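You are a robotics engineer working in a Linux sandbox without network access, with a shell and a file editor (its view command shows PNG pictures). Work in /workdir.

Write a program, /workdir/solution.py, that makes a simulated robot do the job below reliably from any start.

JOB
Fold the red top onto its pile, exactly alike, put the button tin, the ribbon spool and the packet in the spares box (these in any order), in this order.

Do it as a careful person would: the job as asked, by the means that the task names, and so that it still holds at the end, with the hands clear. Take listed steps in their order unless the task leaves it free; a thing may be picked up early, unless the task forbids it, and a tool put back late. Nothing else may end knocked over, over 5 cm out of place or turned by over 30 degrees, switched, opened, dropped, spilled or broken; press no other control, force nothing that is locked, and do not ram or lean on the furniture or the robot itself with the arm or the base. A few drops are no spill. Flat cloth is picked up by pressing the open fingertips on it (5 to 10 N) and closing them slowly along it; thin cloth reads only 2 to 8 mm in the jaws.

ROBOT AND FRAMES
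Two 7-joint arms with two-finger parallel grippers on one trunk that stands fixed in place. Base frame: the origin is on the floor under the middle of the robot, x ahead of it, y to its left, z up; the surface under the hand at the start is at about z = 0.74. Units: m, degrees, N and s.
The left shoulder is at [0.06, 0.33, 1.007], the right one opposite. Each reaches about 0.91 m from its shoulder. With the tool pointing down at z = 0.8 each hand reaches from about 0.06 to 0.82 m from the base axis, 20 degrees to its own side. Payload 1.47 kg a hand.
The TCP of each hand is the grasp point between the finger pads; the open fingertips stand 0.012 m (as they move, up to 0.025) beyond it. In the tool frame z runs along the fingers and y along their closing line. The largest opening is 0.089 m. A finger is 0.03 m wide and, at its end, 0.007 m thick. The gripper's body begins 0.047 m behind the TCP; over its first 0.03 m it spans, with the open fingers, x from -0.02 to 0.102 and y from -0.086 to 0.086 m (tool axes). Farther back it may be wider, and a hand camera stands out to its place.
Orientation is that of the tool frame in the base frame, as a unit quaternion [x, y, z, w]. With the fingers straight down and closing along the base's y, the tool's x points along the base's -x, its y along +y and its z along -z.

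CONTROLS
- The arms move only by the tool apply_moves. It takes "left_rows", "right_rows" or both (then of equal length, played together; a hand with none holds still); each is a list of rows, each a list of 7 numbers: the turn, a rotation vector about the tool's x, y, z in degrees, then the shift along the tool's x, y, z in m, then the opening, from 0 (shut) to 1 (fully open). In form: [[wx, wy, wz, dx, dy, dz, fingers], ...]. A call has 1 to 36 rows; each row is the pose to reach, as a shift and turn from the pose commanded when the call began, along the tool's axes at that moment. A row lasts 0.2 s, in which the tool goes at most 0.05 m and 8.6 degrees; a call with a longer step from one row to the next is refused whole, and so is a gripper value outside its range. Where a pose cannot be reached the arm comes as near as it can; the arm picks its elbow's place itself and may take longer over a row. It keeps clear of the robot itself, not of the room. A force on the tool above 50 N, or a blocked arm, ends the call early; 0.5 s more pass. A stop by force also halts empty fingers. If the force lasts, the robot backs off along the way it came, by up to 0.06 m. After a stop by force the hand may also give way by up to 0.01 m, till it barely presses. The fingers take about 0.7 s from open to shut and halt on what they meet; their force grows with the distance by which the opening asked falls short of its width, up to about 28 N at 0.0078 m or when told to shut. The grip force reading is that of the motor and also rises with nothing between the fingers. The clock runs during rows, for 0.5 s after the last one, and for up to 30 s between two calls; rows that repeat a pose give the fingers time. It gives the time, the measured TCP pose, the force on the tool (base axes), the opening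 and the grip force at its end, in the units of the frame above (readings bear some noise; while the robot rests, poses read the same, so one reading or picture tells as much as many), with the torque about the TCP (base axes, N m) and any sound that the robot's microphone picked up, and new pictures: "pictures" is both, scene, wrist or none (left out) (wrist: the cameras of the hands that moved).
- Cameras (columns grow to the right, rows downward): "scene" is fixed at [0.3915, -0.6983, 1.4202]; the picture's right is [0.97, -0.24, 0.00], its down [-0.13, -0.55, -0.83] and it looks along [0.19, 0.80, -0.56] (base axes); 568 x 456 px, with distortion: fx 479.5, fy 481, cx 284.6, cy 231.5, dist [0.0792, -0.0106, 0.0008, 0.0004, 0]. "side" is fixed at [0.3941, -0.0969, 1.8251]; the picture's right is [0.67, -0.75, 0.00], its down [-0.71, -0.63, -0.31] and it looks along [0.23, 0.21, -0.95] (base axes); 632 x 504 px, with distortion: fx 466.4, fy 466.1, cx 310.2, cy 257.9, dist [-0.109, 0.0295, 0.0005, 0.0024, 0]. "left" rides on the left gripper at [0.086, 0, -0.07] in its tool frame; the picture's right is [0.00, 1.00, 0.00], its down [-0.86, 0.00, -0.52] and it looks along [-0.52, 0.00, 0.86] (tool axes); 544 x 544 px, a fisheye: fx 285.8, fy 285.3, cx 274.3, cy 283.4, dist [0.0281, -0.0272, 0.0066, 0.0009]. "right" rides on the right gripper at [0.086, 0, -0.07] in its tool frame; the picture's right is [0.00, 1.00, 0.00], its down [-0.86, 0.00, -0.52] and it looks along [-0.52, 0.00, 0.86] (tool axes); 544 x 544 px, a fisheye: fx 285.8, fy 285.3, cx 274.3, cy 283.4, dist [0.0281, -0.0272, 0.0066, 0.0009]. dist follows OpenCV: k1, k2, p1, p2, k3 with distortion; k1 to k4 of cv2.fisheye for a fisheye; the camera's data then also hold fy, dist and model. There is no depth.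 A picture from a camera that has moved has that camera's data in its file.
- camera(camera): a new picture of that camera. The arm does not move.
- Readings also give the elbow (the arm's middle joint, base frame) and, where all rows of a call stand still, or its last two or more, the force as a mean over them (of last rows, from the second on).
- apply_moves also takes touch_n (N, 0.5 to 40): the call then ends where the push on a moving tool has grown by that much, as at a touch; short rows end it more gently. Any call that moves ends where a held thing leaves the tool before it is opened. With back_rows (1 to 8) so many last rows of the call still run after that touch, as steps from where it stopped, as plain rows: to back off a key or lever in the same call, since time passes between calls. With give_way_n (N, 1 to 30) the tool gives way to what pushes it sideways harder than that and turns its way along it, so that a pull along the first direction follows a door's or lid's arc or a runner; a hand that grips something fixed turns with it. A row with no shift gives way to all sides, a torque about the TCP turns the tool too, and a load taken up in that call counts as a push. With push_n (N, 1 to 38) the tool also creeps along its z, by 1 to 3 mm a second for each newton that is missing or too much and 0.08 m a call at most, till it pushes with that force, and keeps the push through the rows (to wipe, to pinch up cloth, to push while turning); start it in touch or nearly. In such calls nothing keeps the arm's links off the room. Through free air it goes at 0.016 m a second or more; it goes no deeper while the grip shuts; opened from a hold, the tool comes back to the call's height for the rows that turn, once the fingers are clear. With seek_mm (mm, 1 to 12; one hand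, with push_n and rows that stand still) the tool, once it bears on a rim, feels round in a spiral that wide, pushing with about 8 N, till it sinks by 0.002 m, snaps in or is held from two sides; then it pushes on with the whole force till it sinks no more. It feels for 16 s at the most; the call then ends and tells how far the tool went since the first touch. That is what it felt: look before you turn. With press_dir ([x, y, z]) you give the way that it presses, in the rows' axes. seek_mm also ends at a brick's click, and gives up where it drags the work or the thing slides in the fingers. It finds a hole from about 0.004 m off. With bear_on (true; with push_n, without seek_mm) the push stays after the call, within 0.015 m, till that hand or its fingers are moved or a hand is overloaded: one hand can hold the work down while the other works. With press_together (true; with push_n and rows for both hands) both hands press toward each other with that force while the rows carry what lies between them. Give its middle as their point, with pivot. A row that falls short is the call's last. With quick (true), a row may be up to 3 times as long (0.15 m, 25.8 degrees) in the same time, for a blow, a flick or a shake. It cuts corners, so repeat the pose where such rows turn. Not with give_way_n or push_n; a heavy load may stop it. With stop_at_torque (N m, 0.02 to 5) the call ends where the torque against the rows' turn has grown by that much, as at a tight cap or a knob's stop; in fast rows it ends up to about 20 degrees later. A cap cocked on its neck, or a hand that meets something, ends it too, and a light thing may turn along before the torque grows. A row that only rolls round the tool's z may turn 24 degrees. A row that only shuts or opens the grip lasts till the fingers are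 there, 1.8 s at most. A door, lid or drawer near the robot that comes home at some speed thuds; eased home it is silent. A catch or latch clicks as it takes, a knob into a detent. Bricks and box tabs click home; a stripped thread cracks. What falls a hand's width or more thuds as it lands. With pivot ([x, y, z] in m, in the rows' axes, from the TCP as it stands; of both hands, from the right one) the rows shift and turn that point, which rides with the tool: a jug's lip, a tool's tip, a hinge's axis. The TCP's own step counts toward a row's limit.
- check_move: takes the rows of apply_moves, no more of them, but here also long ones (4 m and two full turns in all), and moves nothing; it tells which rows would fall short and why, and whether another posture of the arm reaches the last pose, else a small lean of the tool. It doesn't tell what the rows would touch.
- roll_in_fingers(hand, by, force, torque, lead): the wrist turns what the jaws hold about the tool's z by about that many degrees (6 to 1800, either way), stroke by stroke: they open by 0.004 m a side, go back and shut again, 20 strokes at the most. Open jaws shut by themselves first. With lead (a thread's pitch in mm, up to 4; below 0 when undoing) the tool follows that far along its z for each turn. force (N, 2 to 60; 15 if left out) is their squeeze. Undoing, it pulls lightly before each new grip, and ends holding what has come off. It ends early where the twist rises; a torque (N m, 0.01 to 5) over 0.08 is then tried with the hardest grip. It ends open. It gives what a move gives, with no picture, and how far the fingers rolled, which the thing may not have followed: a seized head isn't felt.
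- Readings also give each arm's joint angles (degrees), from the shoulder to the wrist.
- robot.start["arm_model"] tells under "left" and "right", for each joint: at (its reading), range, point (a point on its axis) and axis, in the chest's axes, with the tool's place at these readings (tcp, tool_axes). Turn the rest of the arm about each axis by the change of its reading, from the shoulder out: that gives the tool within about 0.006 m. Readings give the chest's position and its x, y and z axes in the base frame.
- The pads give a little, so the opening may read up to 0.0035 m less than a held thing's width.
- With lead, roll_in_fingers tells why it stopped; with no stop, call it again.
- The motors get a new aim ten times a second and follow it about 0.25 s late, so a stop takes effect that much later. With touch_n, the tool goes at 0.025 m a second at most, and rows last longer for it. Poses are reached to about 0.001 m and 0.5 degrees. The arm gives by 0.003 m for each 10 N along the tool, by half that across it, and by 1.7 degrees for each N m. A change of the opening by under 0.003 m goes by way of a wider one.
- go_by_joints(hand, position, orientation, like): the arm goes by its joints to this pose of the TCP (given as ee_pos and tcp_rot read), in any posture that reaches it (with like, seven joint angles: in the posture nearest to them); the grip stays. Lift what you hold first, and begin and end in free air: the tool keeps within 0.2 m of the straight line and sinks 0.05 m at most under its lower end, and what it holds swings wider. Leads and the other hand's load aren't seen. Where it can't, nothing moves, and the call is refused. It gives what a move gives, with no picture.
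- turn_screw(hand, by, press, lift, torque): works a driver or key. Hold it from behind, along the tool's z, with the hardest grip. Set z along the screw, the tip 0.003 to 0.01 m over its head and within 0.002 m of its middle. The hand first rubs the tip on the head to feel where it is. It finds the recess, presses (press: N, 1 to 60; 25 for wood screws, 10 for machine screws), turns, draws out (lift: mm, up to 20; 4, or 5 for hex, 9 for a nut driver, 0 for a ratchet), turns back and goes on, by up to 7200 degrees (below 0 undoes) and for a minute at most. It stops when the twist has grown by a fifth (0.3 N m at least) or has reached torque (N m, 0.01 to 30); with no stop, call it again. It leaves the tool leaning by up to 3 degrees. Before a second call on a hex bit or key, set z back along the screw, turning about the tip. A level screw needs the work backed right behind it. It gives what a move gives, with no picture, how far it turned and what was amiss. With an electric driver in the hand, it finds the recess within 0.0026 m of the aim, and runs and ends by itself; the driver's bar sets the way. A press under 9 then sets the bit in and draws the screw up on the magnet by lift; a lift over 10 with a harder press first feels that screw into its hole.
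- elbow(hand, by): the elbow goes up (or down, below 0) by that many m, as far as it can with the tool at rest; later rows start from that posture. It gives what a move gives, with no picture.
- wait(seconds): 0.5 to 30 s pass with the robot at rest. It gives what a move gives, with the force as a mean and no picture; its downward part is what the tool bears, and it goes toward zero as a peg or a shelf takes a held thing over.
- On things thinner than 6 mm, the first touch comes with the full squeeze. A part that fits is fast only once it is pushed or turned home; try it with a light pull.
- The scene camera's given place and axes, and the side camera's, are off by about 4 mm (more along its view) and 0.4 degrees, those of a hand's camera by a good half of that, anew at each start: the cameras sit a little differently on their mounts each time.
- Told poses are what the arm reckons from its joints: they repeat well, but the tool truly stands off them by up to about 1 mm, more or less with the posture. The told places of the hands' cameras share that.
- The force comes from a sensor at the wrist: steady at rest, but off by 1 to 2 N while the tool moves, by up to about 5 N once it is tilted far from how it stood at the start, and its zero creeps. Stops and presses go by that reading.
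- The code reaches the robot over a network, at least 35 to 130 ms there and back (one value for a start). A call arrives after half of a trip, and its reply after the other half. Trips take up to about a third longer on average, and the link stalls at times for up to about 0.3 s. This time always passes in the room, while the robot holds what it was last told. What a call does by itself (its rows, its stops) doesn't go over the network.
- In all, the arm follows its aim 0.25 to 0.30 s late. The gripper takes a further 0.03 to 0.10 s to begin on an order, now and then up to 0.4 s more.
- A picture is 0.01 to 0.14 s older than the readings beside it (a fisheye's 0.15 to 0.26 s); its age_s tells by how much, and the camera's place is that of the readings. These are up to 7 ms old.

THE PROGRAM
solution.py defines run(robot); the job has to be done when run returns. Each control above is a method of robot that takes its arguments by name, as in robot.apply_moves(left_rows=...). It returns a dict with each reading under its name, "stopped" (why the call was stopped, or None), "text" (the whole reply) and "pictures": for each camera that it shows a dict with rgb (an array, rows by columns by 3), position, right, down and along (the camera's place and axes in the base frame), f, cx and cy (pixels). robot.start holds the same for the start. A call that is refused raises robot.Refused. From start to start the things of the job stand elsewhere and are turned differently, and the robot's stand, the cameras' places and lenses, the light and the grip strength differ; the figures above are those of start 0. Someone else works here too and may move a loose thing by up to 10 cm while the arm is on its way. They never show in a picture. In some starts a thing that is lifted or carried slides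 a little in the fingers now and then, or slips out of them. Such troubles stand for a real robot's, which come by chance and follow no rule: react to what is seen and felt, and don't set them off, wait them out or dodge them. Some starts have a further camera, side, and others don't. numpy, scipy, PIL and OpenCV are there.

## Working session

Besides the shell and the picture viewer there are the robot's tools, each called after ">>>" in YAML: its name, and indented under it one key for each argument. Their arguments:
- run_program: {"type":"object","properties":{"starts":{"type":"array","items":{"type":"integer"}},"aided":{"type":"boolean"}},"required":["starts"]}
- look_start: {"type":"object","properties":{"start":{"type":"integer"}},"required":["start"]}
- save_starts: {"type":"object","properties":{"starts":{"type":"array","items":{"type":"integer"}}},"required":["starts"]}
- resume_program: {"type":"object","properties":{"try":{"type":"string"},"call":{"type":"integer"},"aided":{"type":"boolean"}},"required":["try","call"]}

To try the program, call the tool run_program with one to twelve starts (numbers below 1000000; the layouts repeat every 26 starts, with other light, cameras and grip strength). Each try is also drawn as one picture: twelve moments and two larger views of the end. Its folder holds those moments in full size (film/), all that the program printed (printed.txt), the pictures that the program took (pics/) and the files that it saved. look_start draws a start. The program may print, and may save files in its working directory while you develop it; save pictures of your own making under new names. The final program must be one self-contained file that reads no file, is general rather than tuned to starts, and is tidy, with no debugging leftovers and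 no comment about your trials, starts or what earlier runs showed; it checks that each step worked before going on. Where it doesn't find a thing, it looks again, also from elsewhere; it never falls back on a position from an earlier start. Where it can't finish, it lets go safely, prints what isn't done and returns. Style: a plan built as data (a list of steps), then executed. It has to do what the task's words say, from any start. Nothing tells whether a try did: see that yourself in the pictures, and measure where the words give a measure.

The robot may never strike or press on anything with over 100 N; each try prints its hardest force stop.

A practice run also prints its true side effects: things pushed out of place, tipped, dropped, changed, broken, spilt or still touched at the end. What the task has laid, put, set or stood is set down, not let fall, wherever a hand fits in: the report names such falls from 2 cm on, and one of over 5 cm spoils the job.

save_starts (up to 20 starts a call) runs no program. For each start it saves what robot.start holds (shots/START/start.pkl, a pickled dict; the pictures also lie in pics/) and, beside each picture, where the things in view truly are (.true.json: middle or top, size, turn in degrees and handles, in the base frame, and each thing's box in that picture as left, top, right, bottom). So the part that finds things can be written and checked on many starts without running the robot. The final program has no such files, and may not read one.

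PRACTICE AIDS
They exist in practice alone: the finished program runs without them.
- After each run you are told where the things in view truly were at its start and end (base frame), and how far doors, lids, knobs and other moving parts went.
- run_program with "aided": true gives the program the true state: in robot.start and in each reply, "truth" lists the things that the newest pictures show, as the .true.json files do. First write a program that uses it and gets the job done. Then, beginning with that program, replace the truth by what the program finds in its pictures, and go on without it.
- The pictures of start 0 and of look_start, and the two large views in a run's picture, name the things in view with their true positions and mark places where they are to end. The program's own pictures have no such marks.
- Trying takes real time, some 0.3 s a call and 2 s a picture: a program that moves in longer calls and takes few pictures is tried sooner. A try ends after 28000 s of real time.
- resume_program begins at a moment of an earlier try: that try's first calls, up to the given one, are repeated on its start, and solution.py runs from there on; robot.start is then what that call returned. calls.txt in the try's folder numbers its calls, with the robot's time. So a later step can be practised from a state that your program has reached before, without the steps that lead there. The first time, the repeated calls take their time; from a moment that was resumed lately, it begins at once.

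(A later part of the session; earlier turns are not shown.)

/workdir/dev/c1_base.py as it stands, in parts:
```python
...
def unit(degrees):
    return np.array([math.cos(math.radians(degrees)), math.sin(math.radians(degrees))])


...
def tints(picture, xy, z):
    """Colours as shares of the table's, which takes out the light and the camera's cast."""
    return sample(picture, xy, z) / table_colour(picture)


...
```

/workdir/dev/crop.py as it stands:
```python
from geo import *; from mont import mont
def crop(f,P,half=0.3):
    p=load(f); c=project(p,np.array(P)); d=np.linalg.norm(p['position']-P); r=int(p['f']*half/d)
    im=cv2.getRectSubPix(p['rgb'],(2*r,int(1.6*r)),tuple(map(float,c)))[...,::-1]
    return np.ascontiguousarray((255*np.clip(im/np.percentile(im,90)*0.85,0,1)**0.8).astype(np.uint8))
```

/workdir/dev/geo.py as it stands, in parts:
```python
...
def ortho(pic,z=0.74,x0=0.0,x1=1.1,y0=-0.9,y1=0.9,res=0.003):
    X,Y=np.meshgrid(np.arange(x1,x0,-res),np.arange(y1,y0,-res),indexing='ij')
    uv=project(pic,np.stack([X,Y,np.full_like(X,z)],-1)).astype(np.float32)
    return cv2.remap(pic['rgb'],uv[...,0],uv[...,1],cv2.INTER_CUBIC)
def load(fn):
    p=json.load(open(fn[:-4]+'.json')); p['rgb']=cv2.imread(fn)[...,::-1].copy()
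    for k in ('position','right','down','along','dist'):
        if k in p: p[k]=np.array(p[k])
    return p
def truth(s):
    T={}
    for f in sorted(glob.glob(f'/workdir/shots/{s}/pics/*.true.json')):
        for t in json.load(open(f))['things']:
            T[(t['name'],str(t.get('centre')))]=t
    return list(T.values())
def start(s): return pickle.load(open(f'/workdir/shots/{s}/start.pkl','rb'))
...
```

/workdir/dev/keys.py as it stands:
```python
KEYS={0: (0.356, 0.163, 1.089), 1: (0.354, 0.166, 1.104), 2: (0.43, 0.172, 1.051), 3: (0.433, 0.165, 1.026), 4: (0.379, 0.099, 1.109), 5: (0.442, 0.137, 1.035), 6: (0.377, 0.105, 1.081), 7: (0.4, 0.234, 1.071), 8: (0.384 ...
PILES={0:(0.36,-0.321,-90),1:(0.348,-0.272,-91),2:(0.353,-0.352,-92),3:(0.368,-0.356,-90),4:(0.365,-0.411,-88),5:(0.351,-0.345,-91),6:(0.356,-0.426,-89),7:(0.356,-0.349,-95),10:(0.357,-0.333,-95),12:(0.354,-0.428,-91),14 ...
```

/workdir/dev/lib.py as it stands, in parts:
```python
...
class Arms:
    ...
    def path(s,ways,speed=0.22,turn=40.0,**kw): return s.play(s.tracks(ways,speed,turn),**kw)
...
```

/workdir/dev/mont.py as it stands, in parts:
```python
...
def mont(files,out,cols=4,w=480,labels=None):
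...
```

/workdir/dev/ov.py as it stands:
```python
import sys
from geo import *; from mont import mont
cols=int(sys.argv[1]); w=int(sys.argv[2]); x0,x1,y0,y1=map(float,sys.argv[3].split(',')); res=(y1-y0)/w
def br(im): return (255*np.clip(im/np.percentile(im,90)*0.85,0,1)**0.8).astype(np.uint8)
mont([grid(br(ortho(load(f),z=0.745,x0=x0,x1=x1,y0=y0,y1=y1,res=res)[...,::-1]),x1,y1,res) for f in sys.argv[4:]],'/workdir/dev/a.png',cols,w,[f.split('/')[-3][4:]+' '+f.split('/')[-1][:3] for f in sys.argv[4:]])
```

View /workdir/dev/a.png

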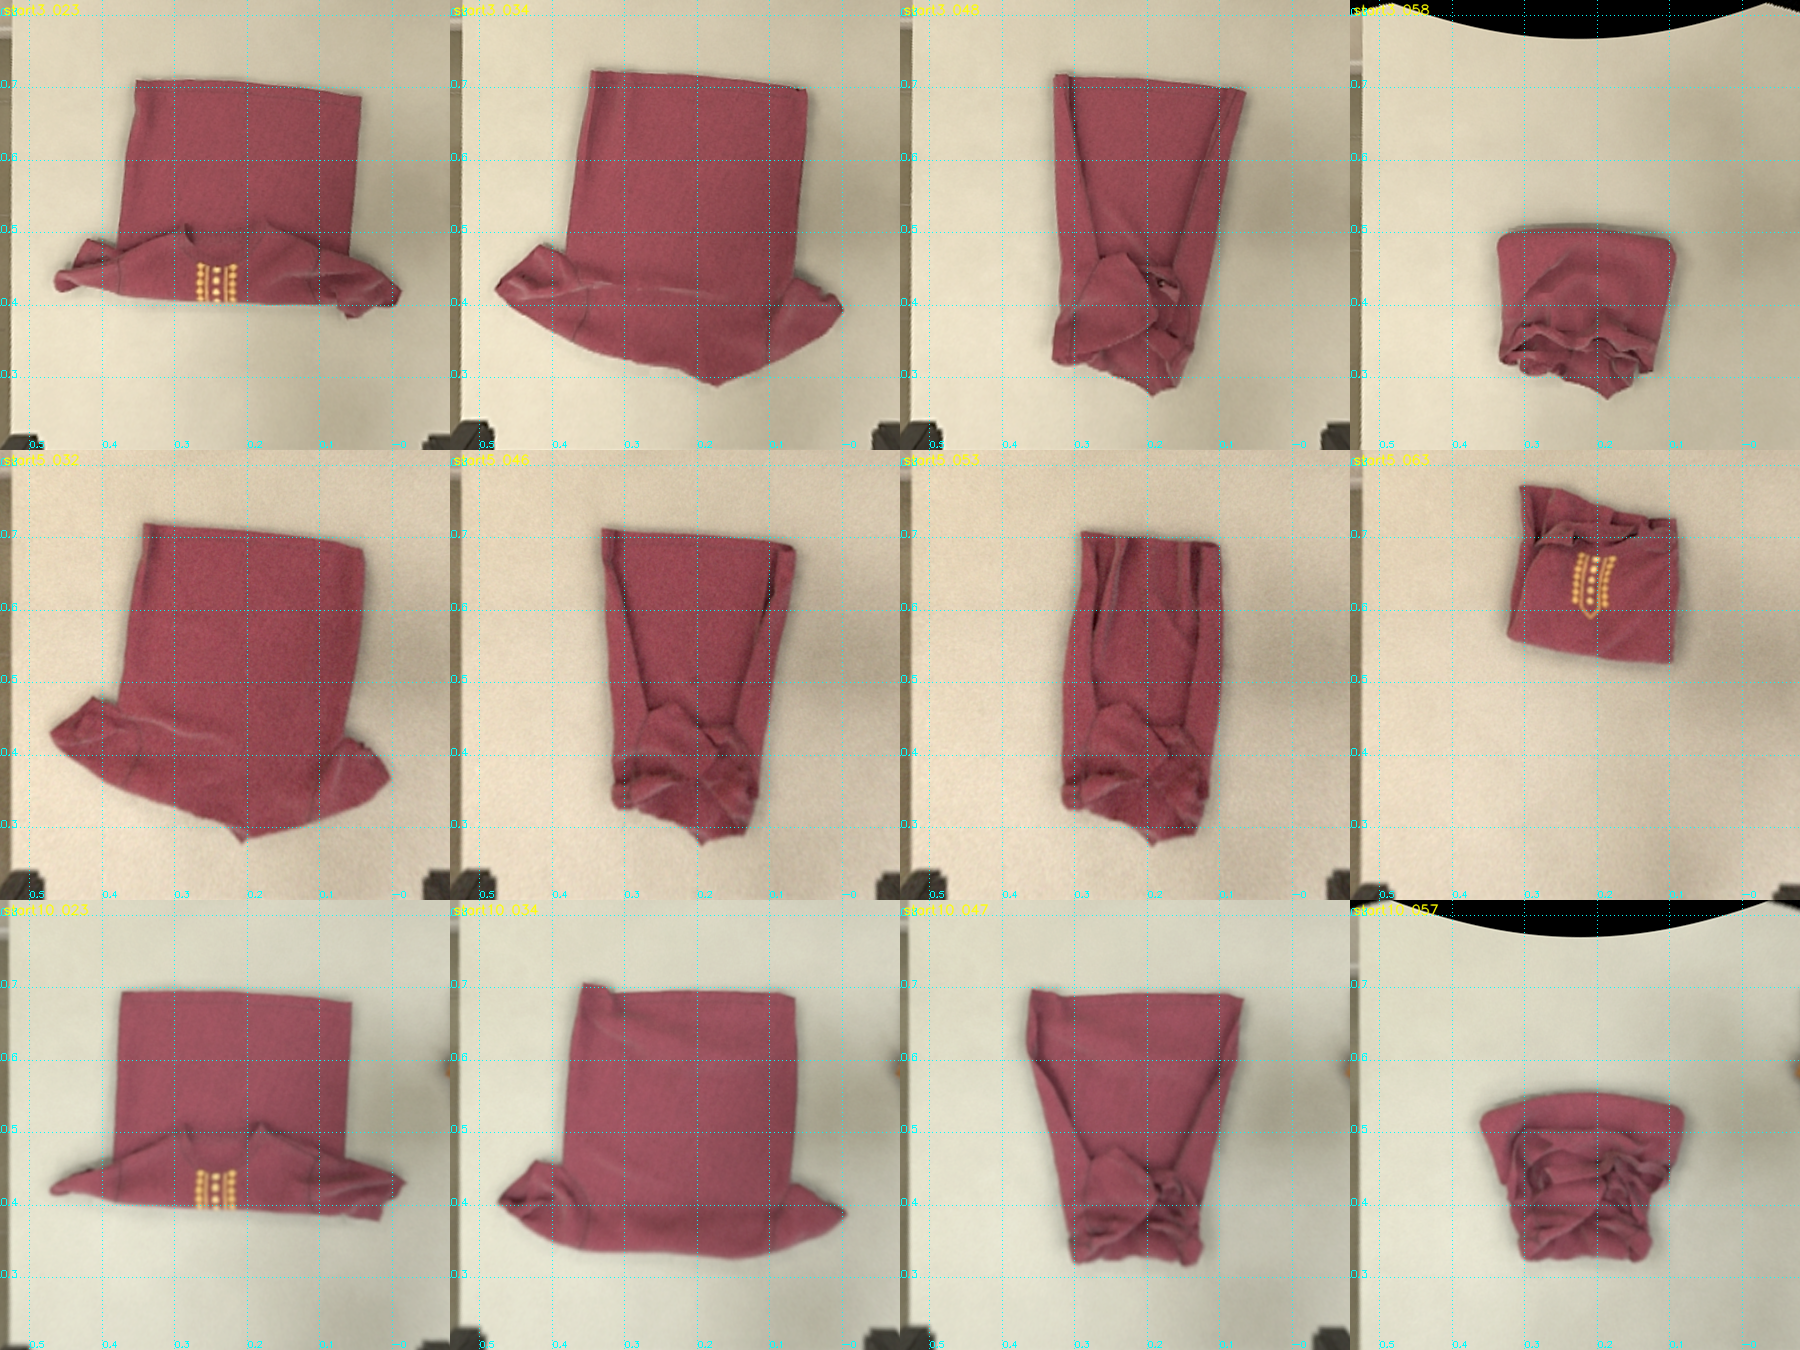

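View /workdir/dev/b.png

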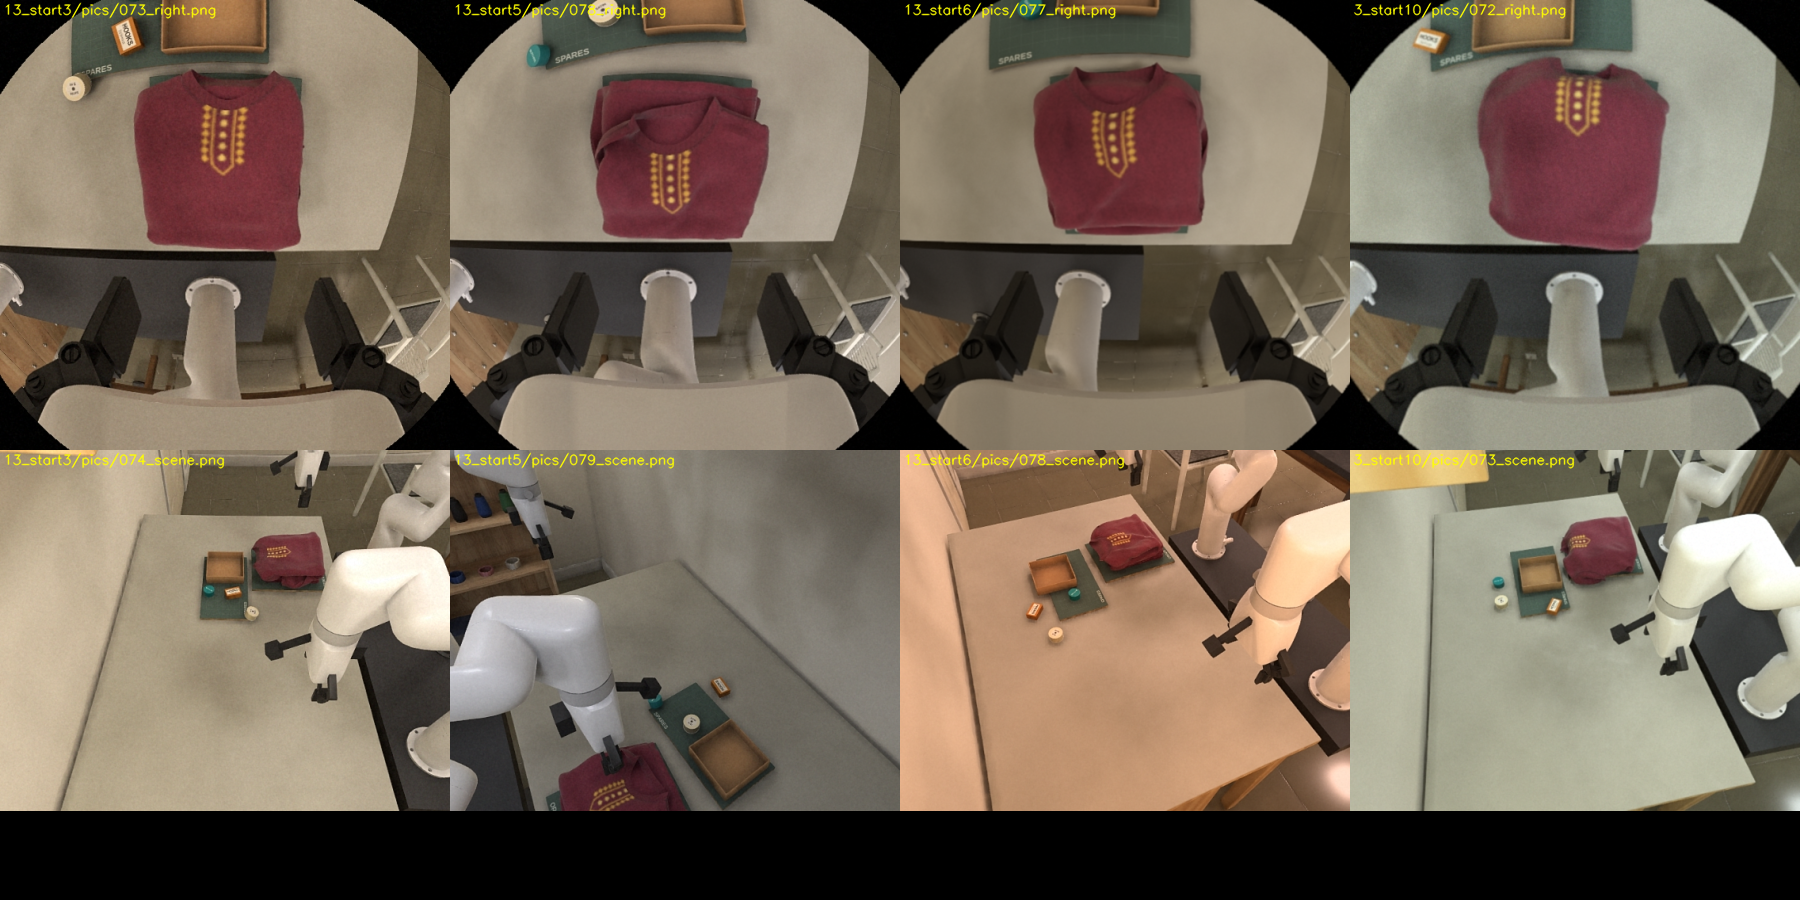

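```bash
cd /workdir/dev; R=../runs; for d in $R/009_* $R/010_* $R/011_* $R/012_*; do echo $d $(ls $d/pics | grep left.png | tr '\n' ' '); done; grep -h -A1 "look" $R/010_start3/log.txt | cut -c1-200; cat geo.py
```

```text
../runs/009_start1 000_left.png 005_left.png 008_left.png 022_left.png 031_left.png
../runs/009_start10 000_left.png 005_left.png 008_left.png 022_left.png 031_left.png 044_left.png 057_left.png
../runs/009_start14 000_left.png 005_left.png 008_left.png 022_left.png 031_left.png 044_left.png 057_left.png
../runs/009_start17 000_left.png 005_left.png 008_left.png 021_left.png 030_left.png
../runs/009_start19 000_left.png 005_left.png 008_left.png 021_left.png 030_left.png 043_left.png 057_left.png
../runs/009_start3 000_left.png 005_left.png 008_left.png 023_left.png 032_left.png 045_left.png 058_left.png
../runs/009_start5 000_left.png 005_left.png 008_left.png 021_left.png 030_left.png
../runs/009_start6 000_left.png 005_left.png 008_left.png 022_left.png 031_left.png
../runs/010_start10 000_left.png 005_left.png 008_left.png
../runs/010_start14 000_left.png 005_left.png 008_left.png 021_left.png 031_left.png 044_left.png 057_left.png
../runs/010_start19 000_left.png 005_left.png 008_left.png 022_left.png 032_left.png 046_left.png 059_left.png
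../runs/010_start3 000_left.png 005_left.png 008_left.png
../runs/010_start5 000_left.png 005_left.png 008_left.png
../runs/010_start6 000_left.png 005_left.png 008_left.png
../runs/011_start19 061_left.png
../runs/012_start19 062_left.png 071_left.png
import numpy as np, cv2, json, pickle, glob
def project(pic, P):
    P=np.asarray(P,float); d=P-np.asarray(pic['position'])
    x=d@np.asarray(pic['right']); y=d@np.asarray(pic['down']); z=d@np.asarray(pic['along'])
    k=np.asarray(pic.get('dist',np.zeros(5))); fy=pic.get('fy',pic['f'])
    if pic.get('model')=='fisheye':
        r=np.hypot(x,y)+1e-12; t=np.arctan2(r,z); t2=t*t
        td=t*(1+t2*(k[0]+t2*(k[1]+t2*(k[2]+t2*k[3]))))
        u,v=td*x/r,td*y/r; ok=t<1.2
    else:
        ok=z>0.05; z=np.where(ok,z,1); a,b=x/z,y/z; r2=a*a+b*b; ok&=r2<1.2
        g=1+r2*(k[0]+r2*(k[1]+r2*k[4]))
        u=a*g+2*k[2]*a*b+k[3]*(r2+2*a*a); v=b*g+k[2]*(r2+2*b*b)+2*k[3]*a*b
    return np.stack([np.where(ok,pic['f']*u+pic['cx'],-9),np.where(ok,fy*v+pic['cy'],-9)],-1)
def ortho(pic,z=0.74,x0=0.0,x1=1.1,y0=-0.9,y1=0.9,res=0.003):
    X,Y=np.meshgrid(np.arange(x1,x0,-res),np.arange(y1,y0,-res),indexing='ij')
    uv=project(pic,np.stack([X,Y,np.full_like(X,z)],-1)).astype(np.float32)
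    return cv2.remap(pic['rgb'],uv[...,0],uv[...,1],cv2.INTER_CUBIC)
def load(fn):
    p=json.load(open(fn[:-4]+'.json')); p['rgb']=cv2.imread(fn)[...,::-1].copy()
    for k in ('position','right','down','along','dist'):
        if k in p: p[k]=np.array(p[k])
    return p
def truth(s):
    T={}
    for f in sorted(glob.glob(f'/workdir/shots/{s}/pics/*.true.json')):
        for t in json.load(open(f))['things']:
            T[(t['name'],str(t.get('centre')))]=t
    return list(T.values())
def start(s): return pickle.load(open(f'/workdir/shots/{s}/start.pkl','rb'))
def grid(im,x1,y1,res,step=0.1):
    im=np.ascontiguousarray(im)
    for x in np.arange(-1,1.5,step):
        r=int(round((x1-x)/res))
        if 0<=r<im.shape[0]: im[r,::4]=(255,255,0); cv2.putText(im,'%.2g'%round(x,2),(0,r),0,0.35,(255,255,0))
    for y in np.arange(-1,1.5,step):
        c=int(round((y1-y)/res))
        if 0<=c<im.shape[1]: im[::4,c]=(255,255,0); cv2.putText(im,'%.2g'%round(y,2),(c,im.shape[0]-3),0,0.3,(255,255,0))
    return im
```

```bash
cd /workdir/dev; R=../runs; python ov.py 4 400 0.2,0.82,-0.08,0.54 $R/009_start10/pics/0{44,57}_left.png $R/009_start14/pics/0{44,57}_left.png $R/009_start19/pics/0{43,57}_left.png $R/009_start3/pics/0{45,58}_left.png $R/010_start14/pics/0{44,57}_left.png $R/010_start19/pics/0{46,59}_left.png
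```

```text
(no output)
```

View /workdir/dev/a.png

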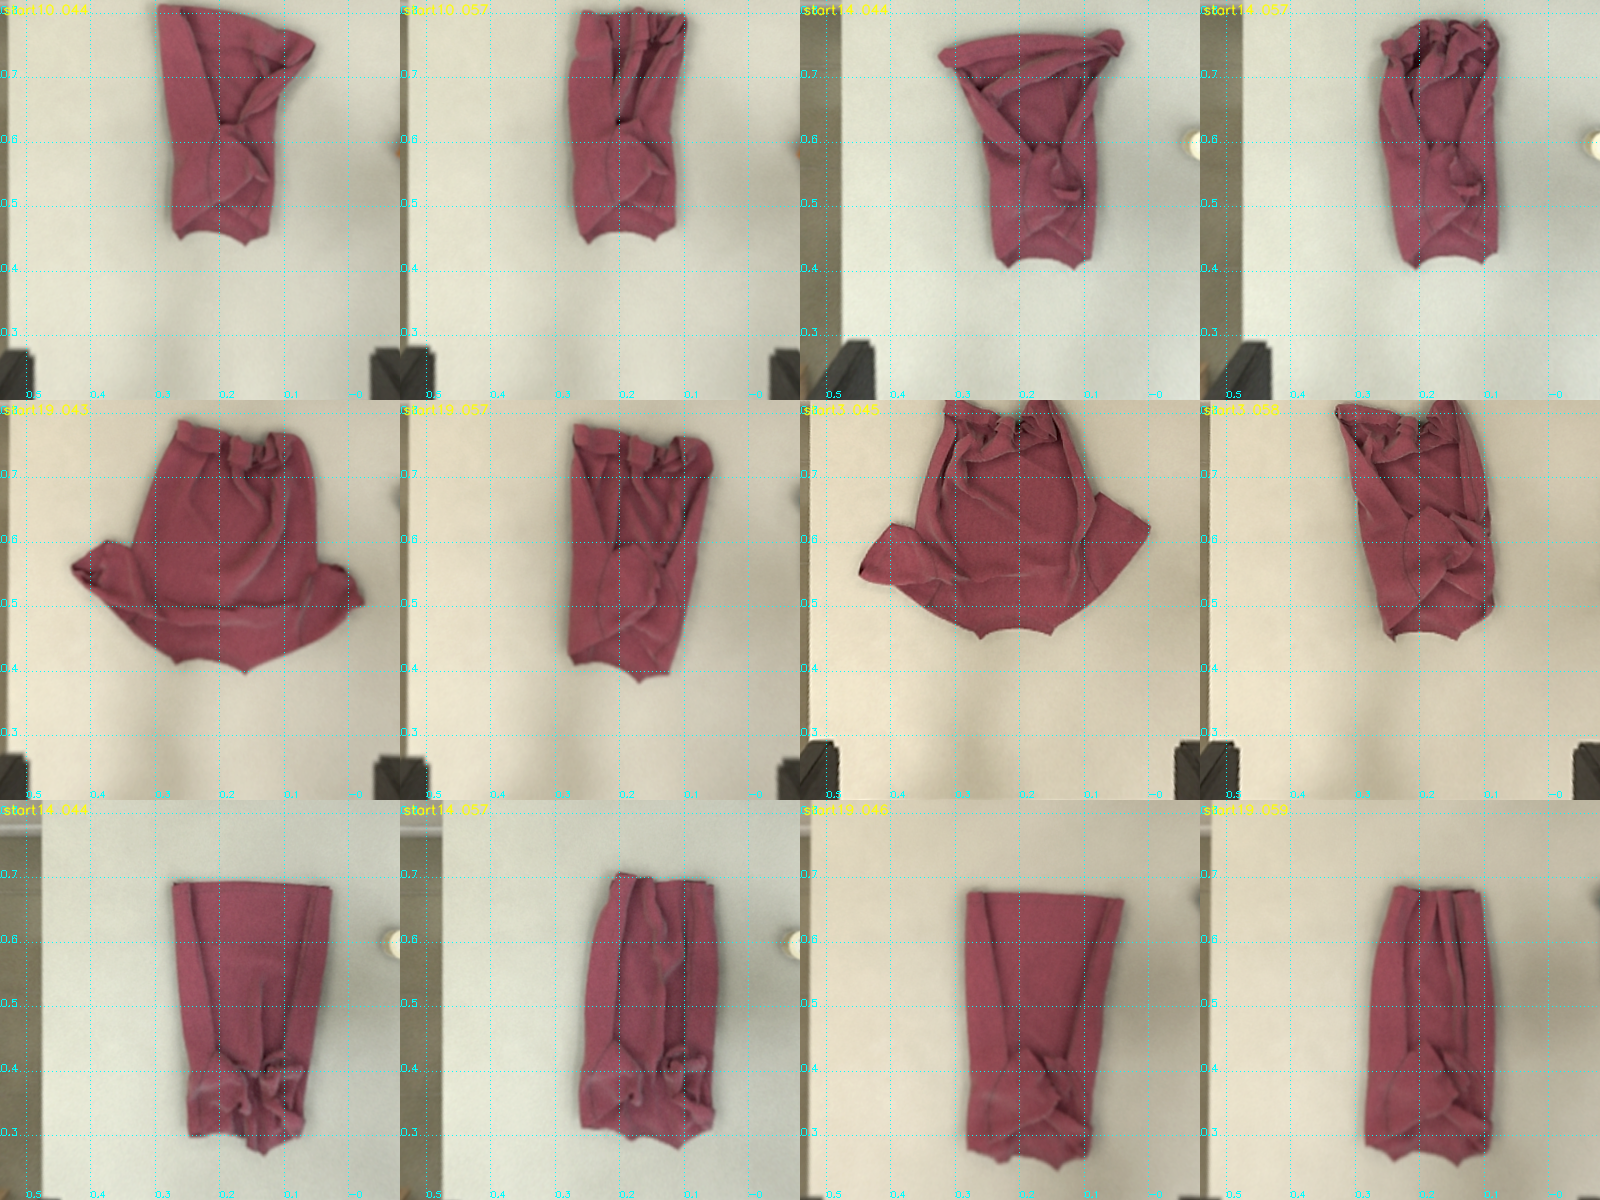

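```bash
cd /workdir/dev; cat > fin.py <<'E'
import sys,re
from geo import *; from mont import mont
exec(open('/workdir/dev/keys.py').read())
def br(im): return (255*np.clip(im/np.percentile(im,90)*0.85,0,1)**0.7).astype(np.uint8)
def fin(f,z=0.822,n=400,half=0.18):
    s=int(re.search(r'start(\d+)',f).group(1))%26; x,y,a=PILES[s][:3]; res=2*half/n
    im=np.ascontiguousarray(br(ortho(load(f),z=z,x0=x-half,x1=x+half,y0=y-half,y1=y+half,res=res)[...,::-1]))
    a=np.radians(a+90); u=np.array([np.cos(a),np.sin(a)]); v=np.array([-u[1],u[0]])
    for m,c in ((0,(0,255,0)),(0.015,(0,255,255))):
        P=np.array([(0.1145+m)*i*u+(0.0945+m)*j*v for i,j in((1,1),(1,-1),(-1,-1),(-1,1))])
        cv2.polylines(im,[np.int32(np.c_[(half-P[:,1])/res,(half-P[:,0])/res])],True,c,1)
    return im
if __name__=='__main__':
    fs=sys.argv[2:]
    mont([fin(f) for f in fs],'/workdir/dev/b.png',int(sys.argv[1]),400,[f.split('/')[-3]+' '+f.split('/')[-1][:3] for f in fs])
E
R=../runs; python fin.py 4 $R/013_start3/pics/073_right.png $R/013_start5/pics/078_right.png $R/013_start6/pics/077_right.png $R/013_start3/pics/006_right.png; python - <<'E'
import sys; sys.path.insert(0,'/workdir/dev')
from crop import *
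R='/workdir/runs/'
L=[('013_start3/pics/064_scene.png',(0.34,0.22,0.92)),('013_start3/pics/066_scene.png',(0.48,-0.35,0.9)),('013_start3/pics/074_scene.png',(0.37,-0.35,0.8)),('013_start6/pics/067_scene.png',(0.7,0.12,0.92)),('013_start6/pics/069_scene.png',(0.48,-0.42,0.9)),('013_start6/pics/078_scene.png',(0.37,-0.42,0.8))]
mont([crop(R+f,P,0.22) for f,P in L],'/workdir/dev/a.png',3,450)
E
```

```text
(no output)
```

View /workdir/dev/b.png

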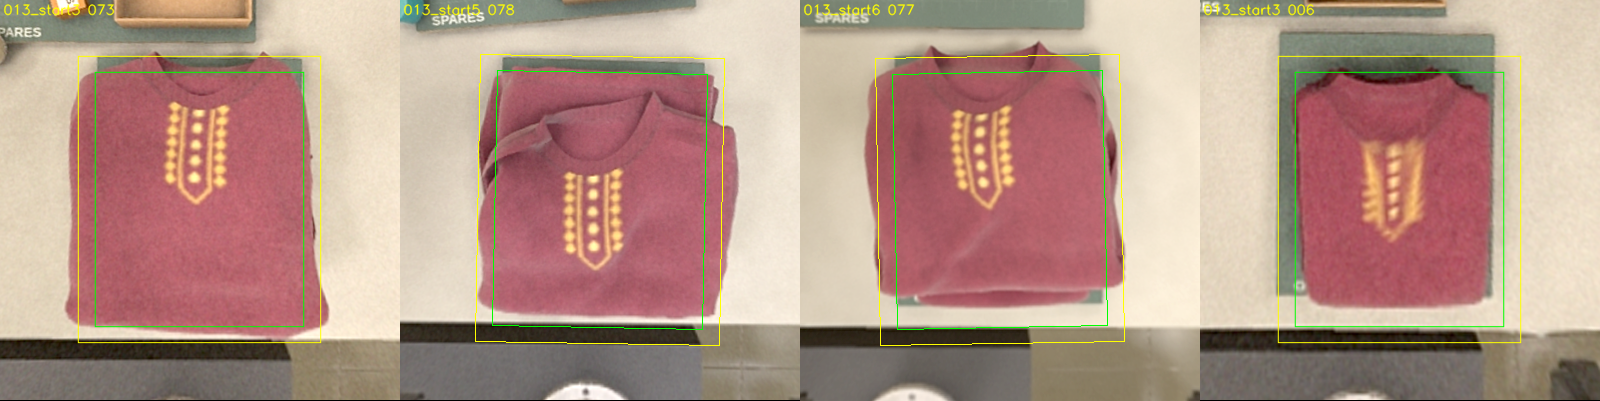

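View /workdir/dev/a.png

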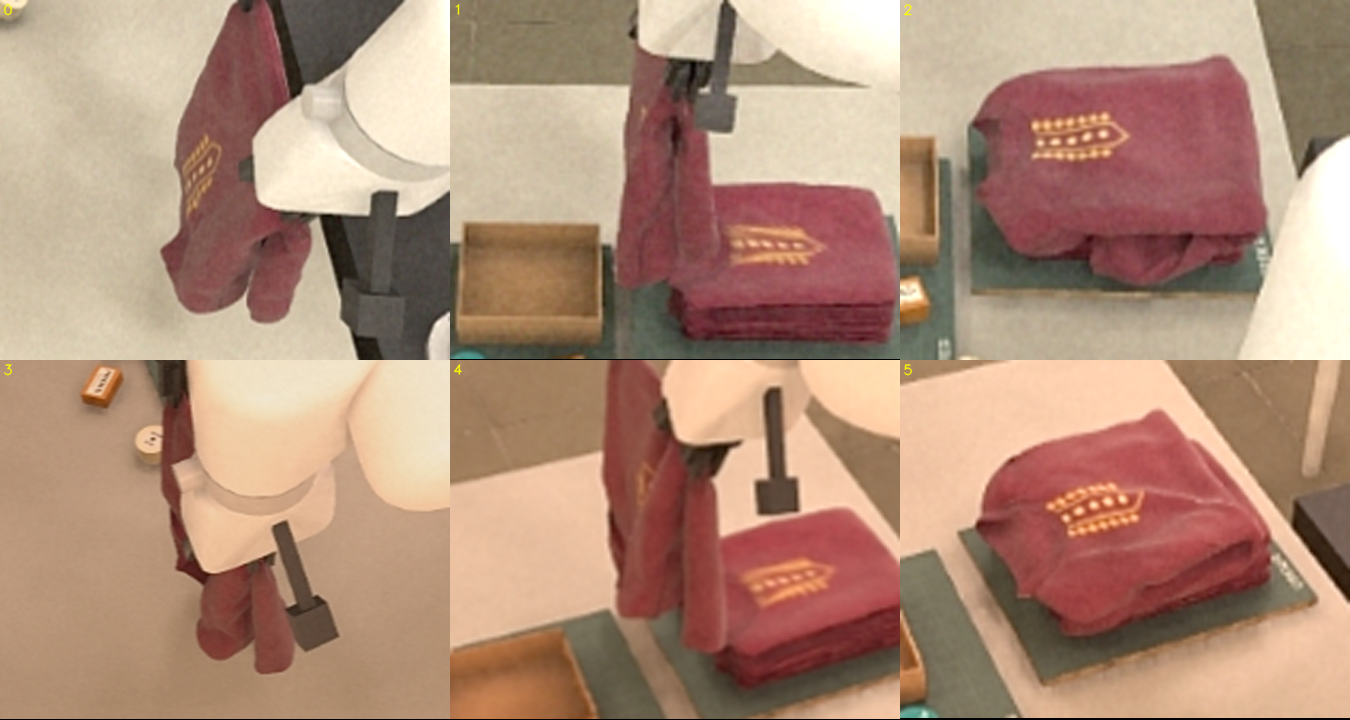

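```bash
cd /workdir/dev; R=../runs; ls $R/009_*/pics/006_right.png $R/013_start2/pics/006_right.png >/dev/null; python ov.py 3 600 0.2,0.88,-0.68,0.2 $R/009_*/pics/006_right.png $R/013_start2/pics/006_right.png; python - <<'E'
from geo import *
print([ (t['name'],{k:v for k,v in t.items() if k not in('name',)}) for t in truth(3) if 'top' not in t['name']][:8])
E
```

```text
[('button tin', {'centre': [0.667, -0.219, 0.759], 'size': [0.04, 0.04, 0.021], 'yaw': -37.0, 'tilt': 0, 'foot_top_z': [0.749, 0.77], 'box': [418, 264, 436, 280]}), ('spares box', {'top': [0.61, -0.34, 0.753], 'size': [0.132, 0.132], 'yaw': -90.0}), ('ribbon spool', {'centre': [0.515, -0.117, 0.758], 'size': [0.044, 0.044, 0.024], 'yaw': 86.0, 'tilt': 19, 'foot_top_z': [0.74, 0.777], 'box': [357, 303, 375, 323]}), ('packet', {'centre': [0.58, -0.212, 0.759], 'size': [0.055, 0.035, 0.02], 'yaw': -164.0, 'tilt': 0, 'foot_top_z': [0.749, 0.769], 'box': [403, 292, 420, 315]}), ('order board', {'centre': [0.368, -0.356, 0.744], 'size': [0.23, 0.28, 0.009], 'yaw': -90.0, 'tilt': 0, 'foot_top_z': [0.74, 0.749], 'box': [368, 334, 497, 478]}), ('spares box', {'centre': [0.61, -0.34, 0.766], 'size': [0.14, 0.14, 0.035], 'yaw': -90.0, 'tilt': 0, 'foot_top_z': [0.749, 0.784], 'box': [427, 274, 502, 349]})]
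```

View /workdir/dev/a.png

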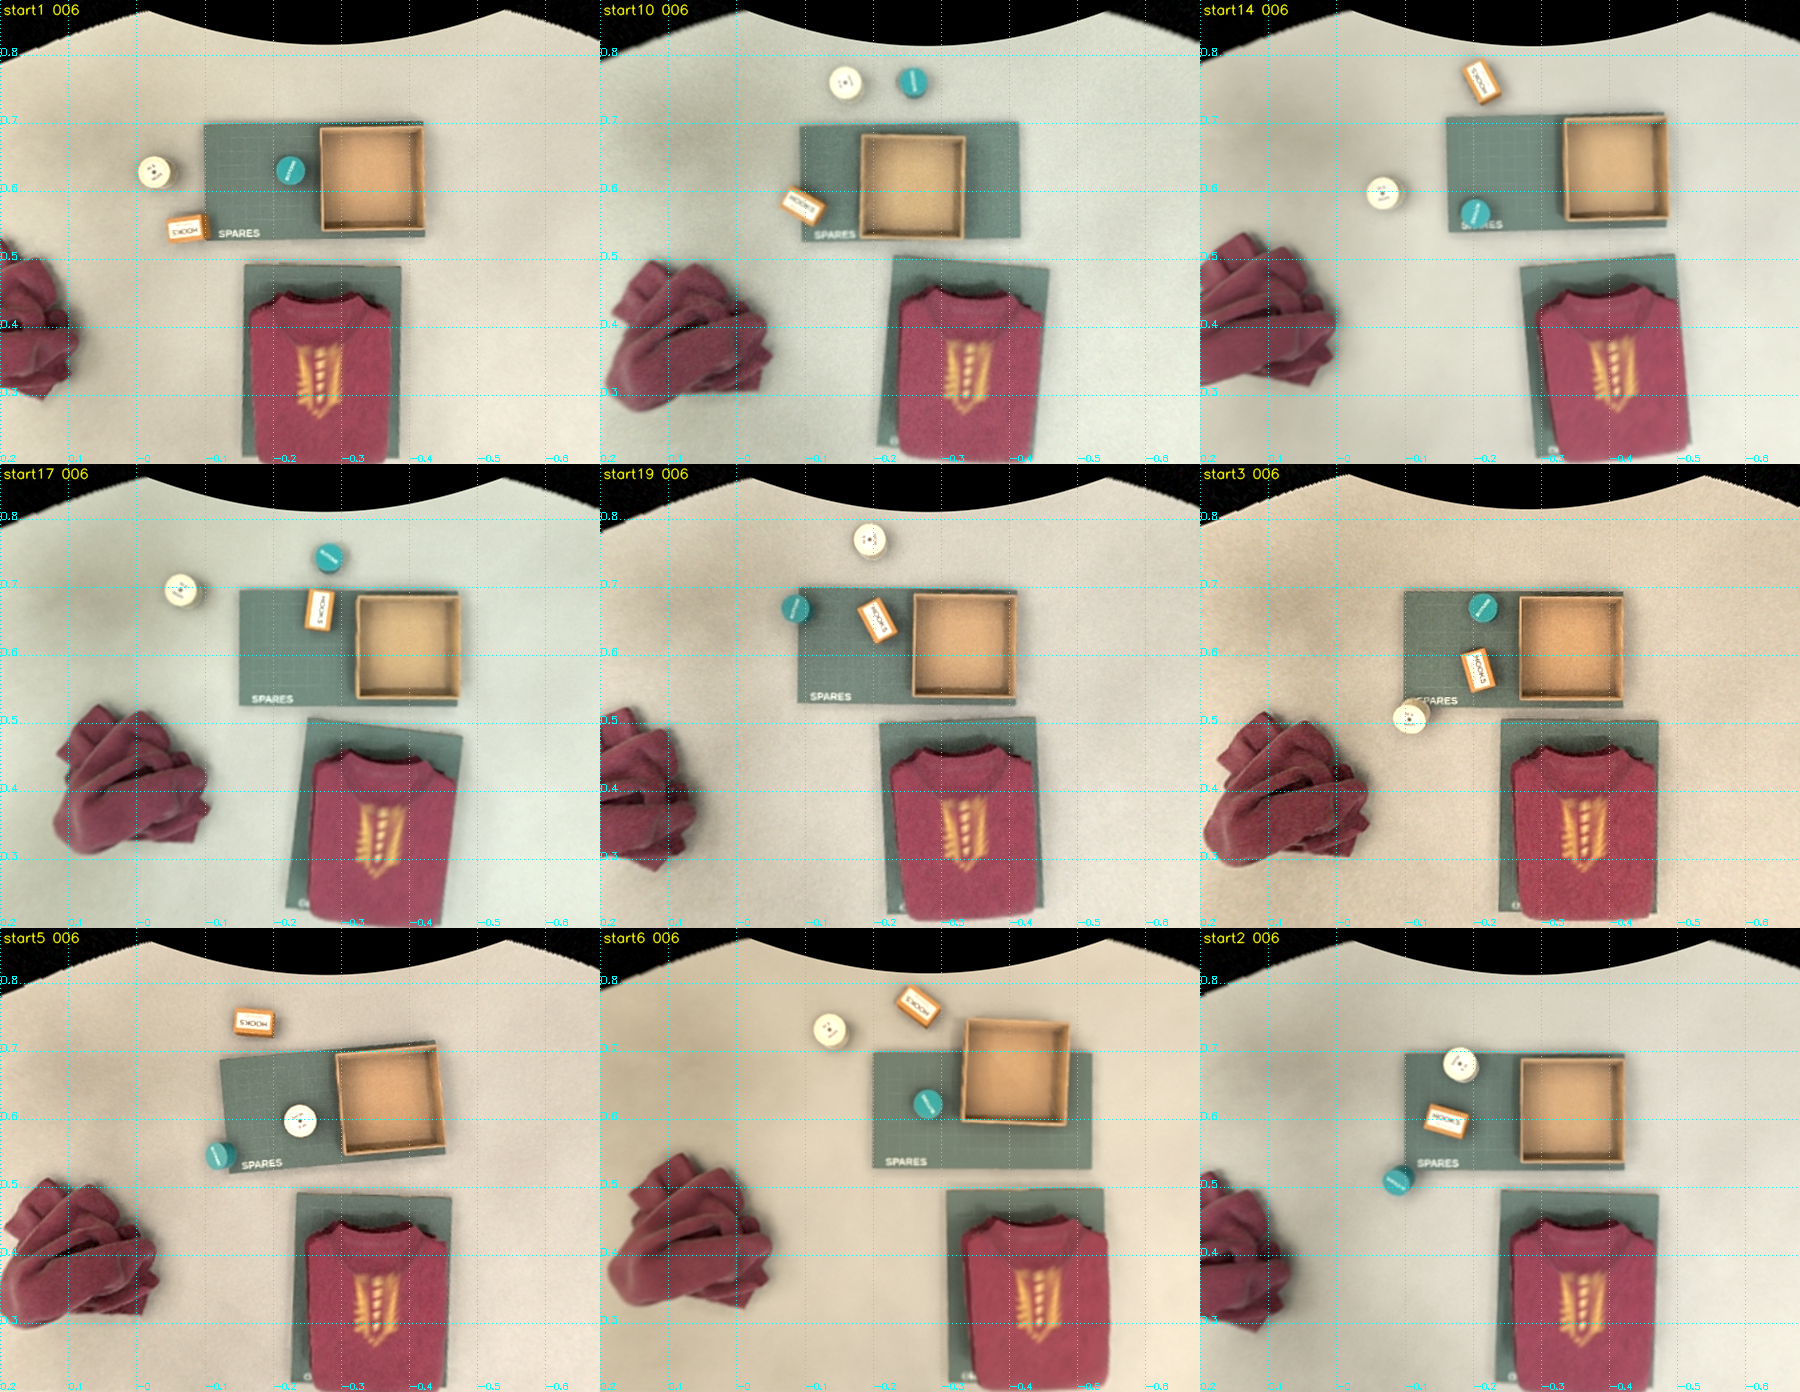

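```bash
cd /workdir/dev; cat > t_col.py <<'E'
from geo import load,truth,start
from c1_base import *
import glob,re,json
S={k:[] for k in('tin','spool_in','spool_out','label','orange','wood','rim','board')}
def at(p,xy,z): return np.median(tints(p,np.array(xy)[None],z)[0],0)
ring=np.array([unit(a) for a in range(0,360,15)])
for s in range(26):
    T={t['name']:t for t in truth(s) if 'centre' in t}
    print(s,*[f"{n[-4:]} {T[n]['centre'][0]:.2f},{T[n]['centre'][1]:.2f}"+(f" t{T[n]['tilt']}" if T[n]['tilt'] else '') for n in('button tin','ribbon spool','packet','spares box') if n in T],T['spares box']['yaw'],sep=' | ')
    for f in [f'/workdir/shots/{s}/pics/000_right.png']+glob.glob(f'/workdir/runs/0[01][93]_start{s}/pics/006_right.png')[:1]:
        p=load(f)
        def c(n): return np.array(T[n]['centre'][:2]),T[n]['centre'][2]+T[n]['size'][2]/2
        xy,z=c('button tin'); S['tin'].append(at(p,xy+0.013*ring,z))
        xy,z=c('ribbon spool'); S['spool_in'].append(at(p,xy+0.015*ring,z)); S['spool_out'].append(at(p,xy+0.026*ring,z))
        xy,z=c('packet'); a=T['packet']['yaw']; S['label'].append(at(p,xy+0.008*ring,z)); S['orange'].append(at(p,[xy+i*unit(a)+j*unit(a+90) for i in np.linspace(-.02,.02,7) for j in(-.0145,.0145)],z))
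        xy,z=c('spares box'); a=T['spares box']['yaw']; S['wood'].append(at(p,xy+0.04*ring,z)); S['rim'].append(at(p,[xy+i*unit(a+k)+0.068*unit(a+90+k) for i in np.linspace(-.05,.05,7) for k in(0,90,180,270)],z))
        xy,z=c('order board'); S['board'].append(at(p,[xy+(0.13,j) for j in(-.09,-.08,.08,.09)],z))
for k,v in S.items():
    v=np.array(v); v=v[v.min(1)>0]; print(k,'G',np.percentile(v[:,1],[0,10,50,90,100]).round(2),'R/G',np.percentile(v[:,0]/v[:,1],[0,10,50,90,100]).round(2),'B/G',np.percentile(v[:,2]/v[:,1],[0,10,50,90,100]).round(2))
E
python t_col.py
```

```text
Traceback (most recent call last):
  File "/workdir/dev/t_col.py", line 9, in <module>
    print(s,*[f"{n[-4:]} {T[n]['centre'][0]:.2f},{T[n]['centre'][1]:.2f}"+(f" t{T[n]['tilt']}" if T[n]['tilt'] else '') for n in('button tin','ribbon spool','packet','spares box') if n in T],T['spares box']['yaw'],sep=' | ')
                                                                                                                                                                                               ~^^^^^^^^^^^^^^
KeyError: 'spares box'
```

```bash
cd /workdir/dev; python - <<'E'
import re
s=open('t_col.py').read()
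s=s.replace("T={t['name']:t for t in truth(s) if 'centre' in t}","T=things(s)").replace("import load,truth,start","import load,truth,start,things")
s=s.replace("xy,z=c('order board')","if 'order board' in T: xy,z=c('order board')")
open('t_col.py','w').write(s)
open('geo.py','a').write('''def things(s):
    L=truth(s%26); T={t['name']:t for t in L if 'centre' in t}
    for t in L:
        if t['name']=='spares box' and 'top' in t and 'spares box' not in T: T['spares box']=dict(centre=[*t['top'][:2],t['top'][2]+0.013],size=[.14,.14,.035],yaw=t['yaw'],tilt=0)
    return T
''')
E
python t_col.py
```

```text
0 |  tin 0.64,0.01 | pool 0.55,-0.09 t20 | cket 0.55,-0.22 |  box 0.69,-0.23 | 179.0
1 |  tin 0.62,-0.23 | pool 0.62,-0.04 | cket 0.54,-0.08 t11 |  box 0.61,-0.34 | -89.0
2 |  tin 0.51,-0.10 t17 | pool 0.68,-0.19 | cket 0.60,-0.17 |  box 0.61,-0.34 | -90.0
3 |  tin 0.67,-0.22 | pool 0.52,-0.12 t19 | cket 0.58,-0.21 |  box 0.61,-0.34 | -90.0
4 |  tin 0.60,-0.13 | pool 0.70,-0.12 | cket 0.67,-0.25 |  box 0.66,-0.41 | 175.0
5 |  tin 0.55,-0.12 t24 | pool 0.60,-0.24 | cket 0.74,-0.17 |  box 0.63,-0.36 | -84.0
6 |  tin 0.62,-0.28 | pool 0.72,-0.14 | cket 0.76,-0.27 |  box 0.66,-0.40 | 88.0
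7 |  tin 0.76,-0.21 | pool 0.59,-0.16 | cket 0.76,0.03 |  box 0.62,-0.35 | -89.0
8 |  tin 0.75,-0.07 | pool 0.60,0.02 t14 | cket 0.74,0.14 |  box 0.61,-0.24 | -90.0
9 |  tin 0.62,0.05 | pool 0.70,-0.16 t20 | cket 0.53,-0.10 |  box 0.64,-0.29 | -167.0
10 |  tin 0.76,-0.26 | pool 0.75,-0.17 | cket 0.58,-0.10 |  box 0.60,-0.26 | 179.0
11 |  tin 0.70,-0.07 t24 | pool 0.75,-0.17 | cket 0.62,-0.10 t14 |  box 0.74,-0.32 | -85.0
12 |  tin 0.62,-0.12 | pool 0.71,-0.14 | cket 0.66,-0.33 |  box 0.61,-0.46 | -98.0
13 |  tin 0.63,-0.09 | pool 0.76,-0.14 | cket 0.70,0.01 |  box 0.61,-0.30 | -90.0
14 |  tin 0.57,-0.21 | pool 0.60,-0.08 | cket 0.76,-0.21 |  box 0.63,-0.40 | -89.0
15 |  tin 0.76,-0.27 t15 | pool 0.73,-0.15 | cket 0.61,-0.21 |  box 0.66,-0.44 | -90.0
16 |  tin 0.75,-0.14 | pool 0.66,-0.13 | cket 0.66,0.02 |  box 0.66,-0.32 | -96.0
17 |  tin 0.74,-0.28 | pool 0.69,-0.07 | cket 0.66,-0.27 |  box 0.61,-0.39 | -90.0
18 |  tin 0.76,-0.12 | pool 0.49,-0.01 | cket 0.66,-0.04 |  box 0.59,-0.27 | 4.0
19 |  tin 0.67,-0.10 | pool 0.76,-0.20 | cket 0.65,-0.21 |  box 0.61,-0.33 | -91.0
20 |  tin 0.70,-0.04 t25 | pool 0.65,-0.17 | cket 0.58,-0.02 t10 |  box 0.63,-0.28 | -93.0
21 |  tin 0.63,-0.07 | pool 0.49,-0.04 | cket 0.69,0.03 |  box 0.69,-0.36 | -93.0
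22 |  tin 0.59,0.12 | pool 0.74,-0.07 | cket 0.50,-0.04 t10 |  box 0.61,-0.26 | -90.0
23 |  tin 0.75,-0.09 | pool 0.70,0.05 | cket 0.60,-0.21 |  box 0.61,-0.34 | -90.0
24 |  tin 0.74,-0.16 | pool 0.63,-0.02 | cket 0.53,-0.01 |  box 0.61,-0.24 | -90.0
25 |  tin 0.69,0.06 | pool 0.75,-0.15 | cket 0.56,-0.08 t13 |  box 0.61,-0.33 | -90.0
tin G [0.19 0.67 0.77 0.85 0.97] R/G [0.25 0.28 0.45 0.68 1.01] B/G [0.92 1.05 1.09 1.11 1.12]
spool_in G [0.24 1.17 1.29 1.38 1.39] R/G [0.98 1.01 1.02 1.03 1.04] B/G [0.91 0.93 0.95 0.97 1.01]
spool_out G [0.23 0.56 0.83 0.98 1.  ] R/G [0.82 0.99 1.01 1.03 1.07] B/G [0.87 0.93 0.96 0.99 1.02]
label G [0.29 1.07 1.14 1.22 1.24] R/G [1.02 1.02 1.05 1.11 1.29] B/G [0.71 0.93 0.97 1.   1.02]
orange G [0.51 0.68 0.74 0.98 1.07] R/G [1.08 1.15 1.38 1.49 1.55] B/G [0.48 0.52 0.65 0.9  0.95]
wood G [0.27 0.46 0.64 0.73 0.75] R/G [0.99 1.26 1.29 1.33 1.35] B/G [0.72 0.74 0.76 0.77 1.  ]
rim G [0.5  0.56 0.65 0.7  0.74] R/G [1.01 1.18 1.26 1.29 1.33] B/G [0.72 0.75 0.79 0.82 0.92]
board G [0.37 0.41 0.53 0.56 0.64] R/G [0.8  0.81 0.82 1.11 1.32] B/G [0.98 0.99 1.01 1.06 1.1 ]
```

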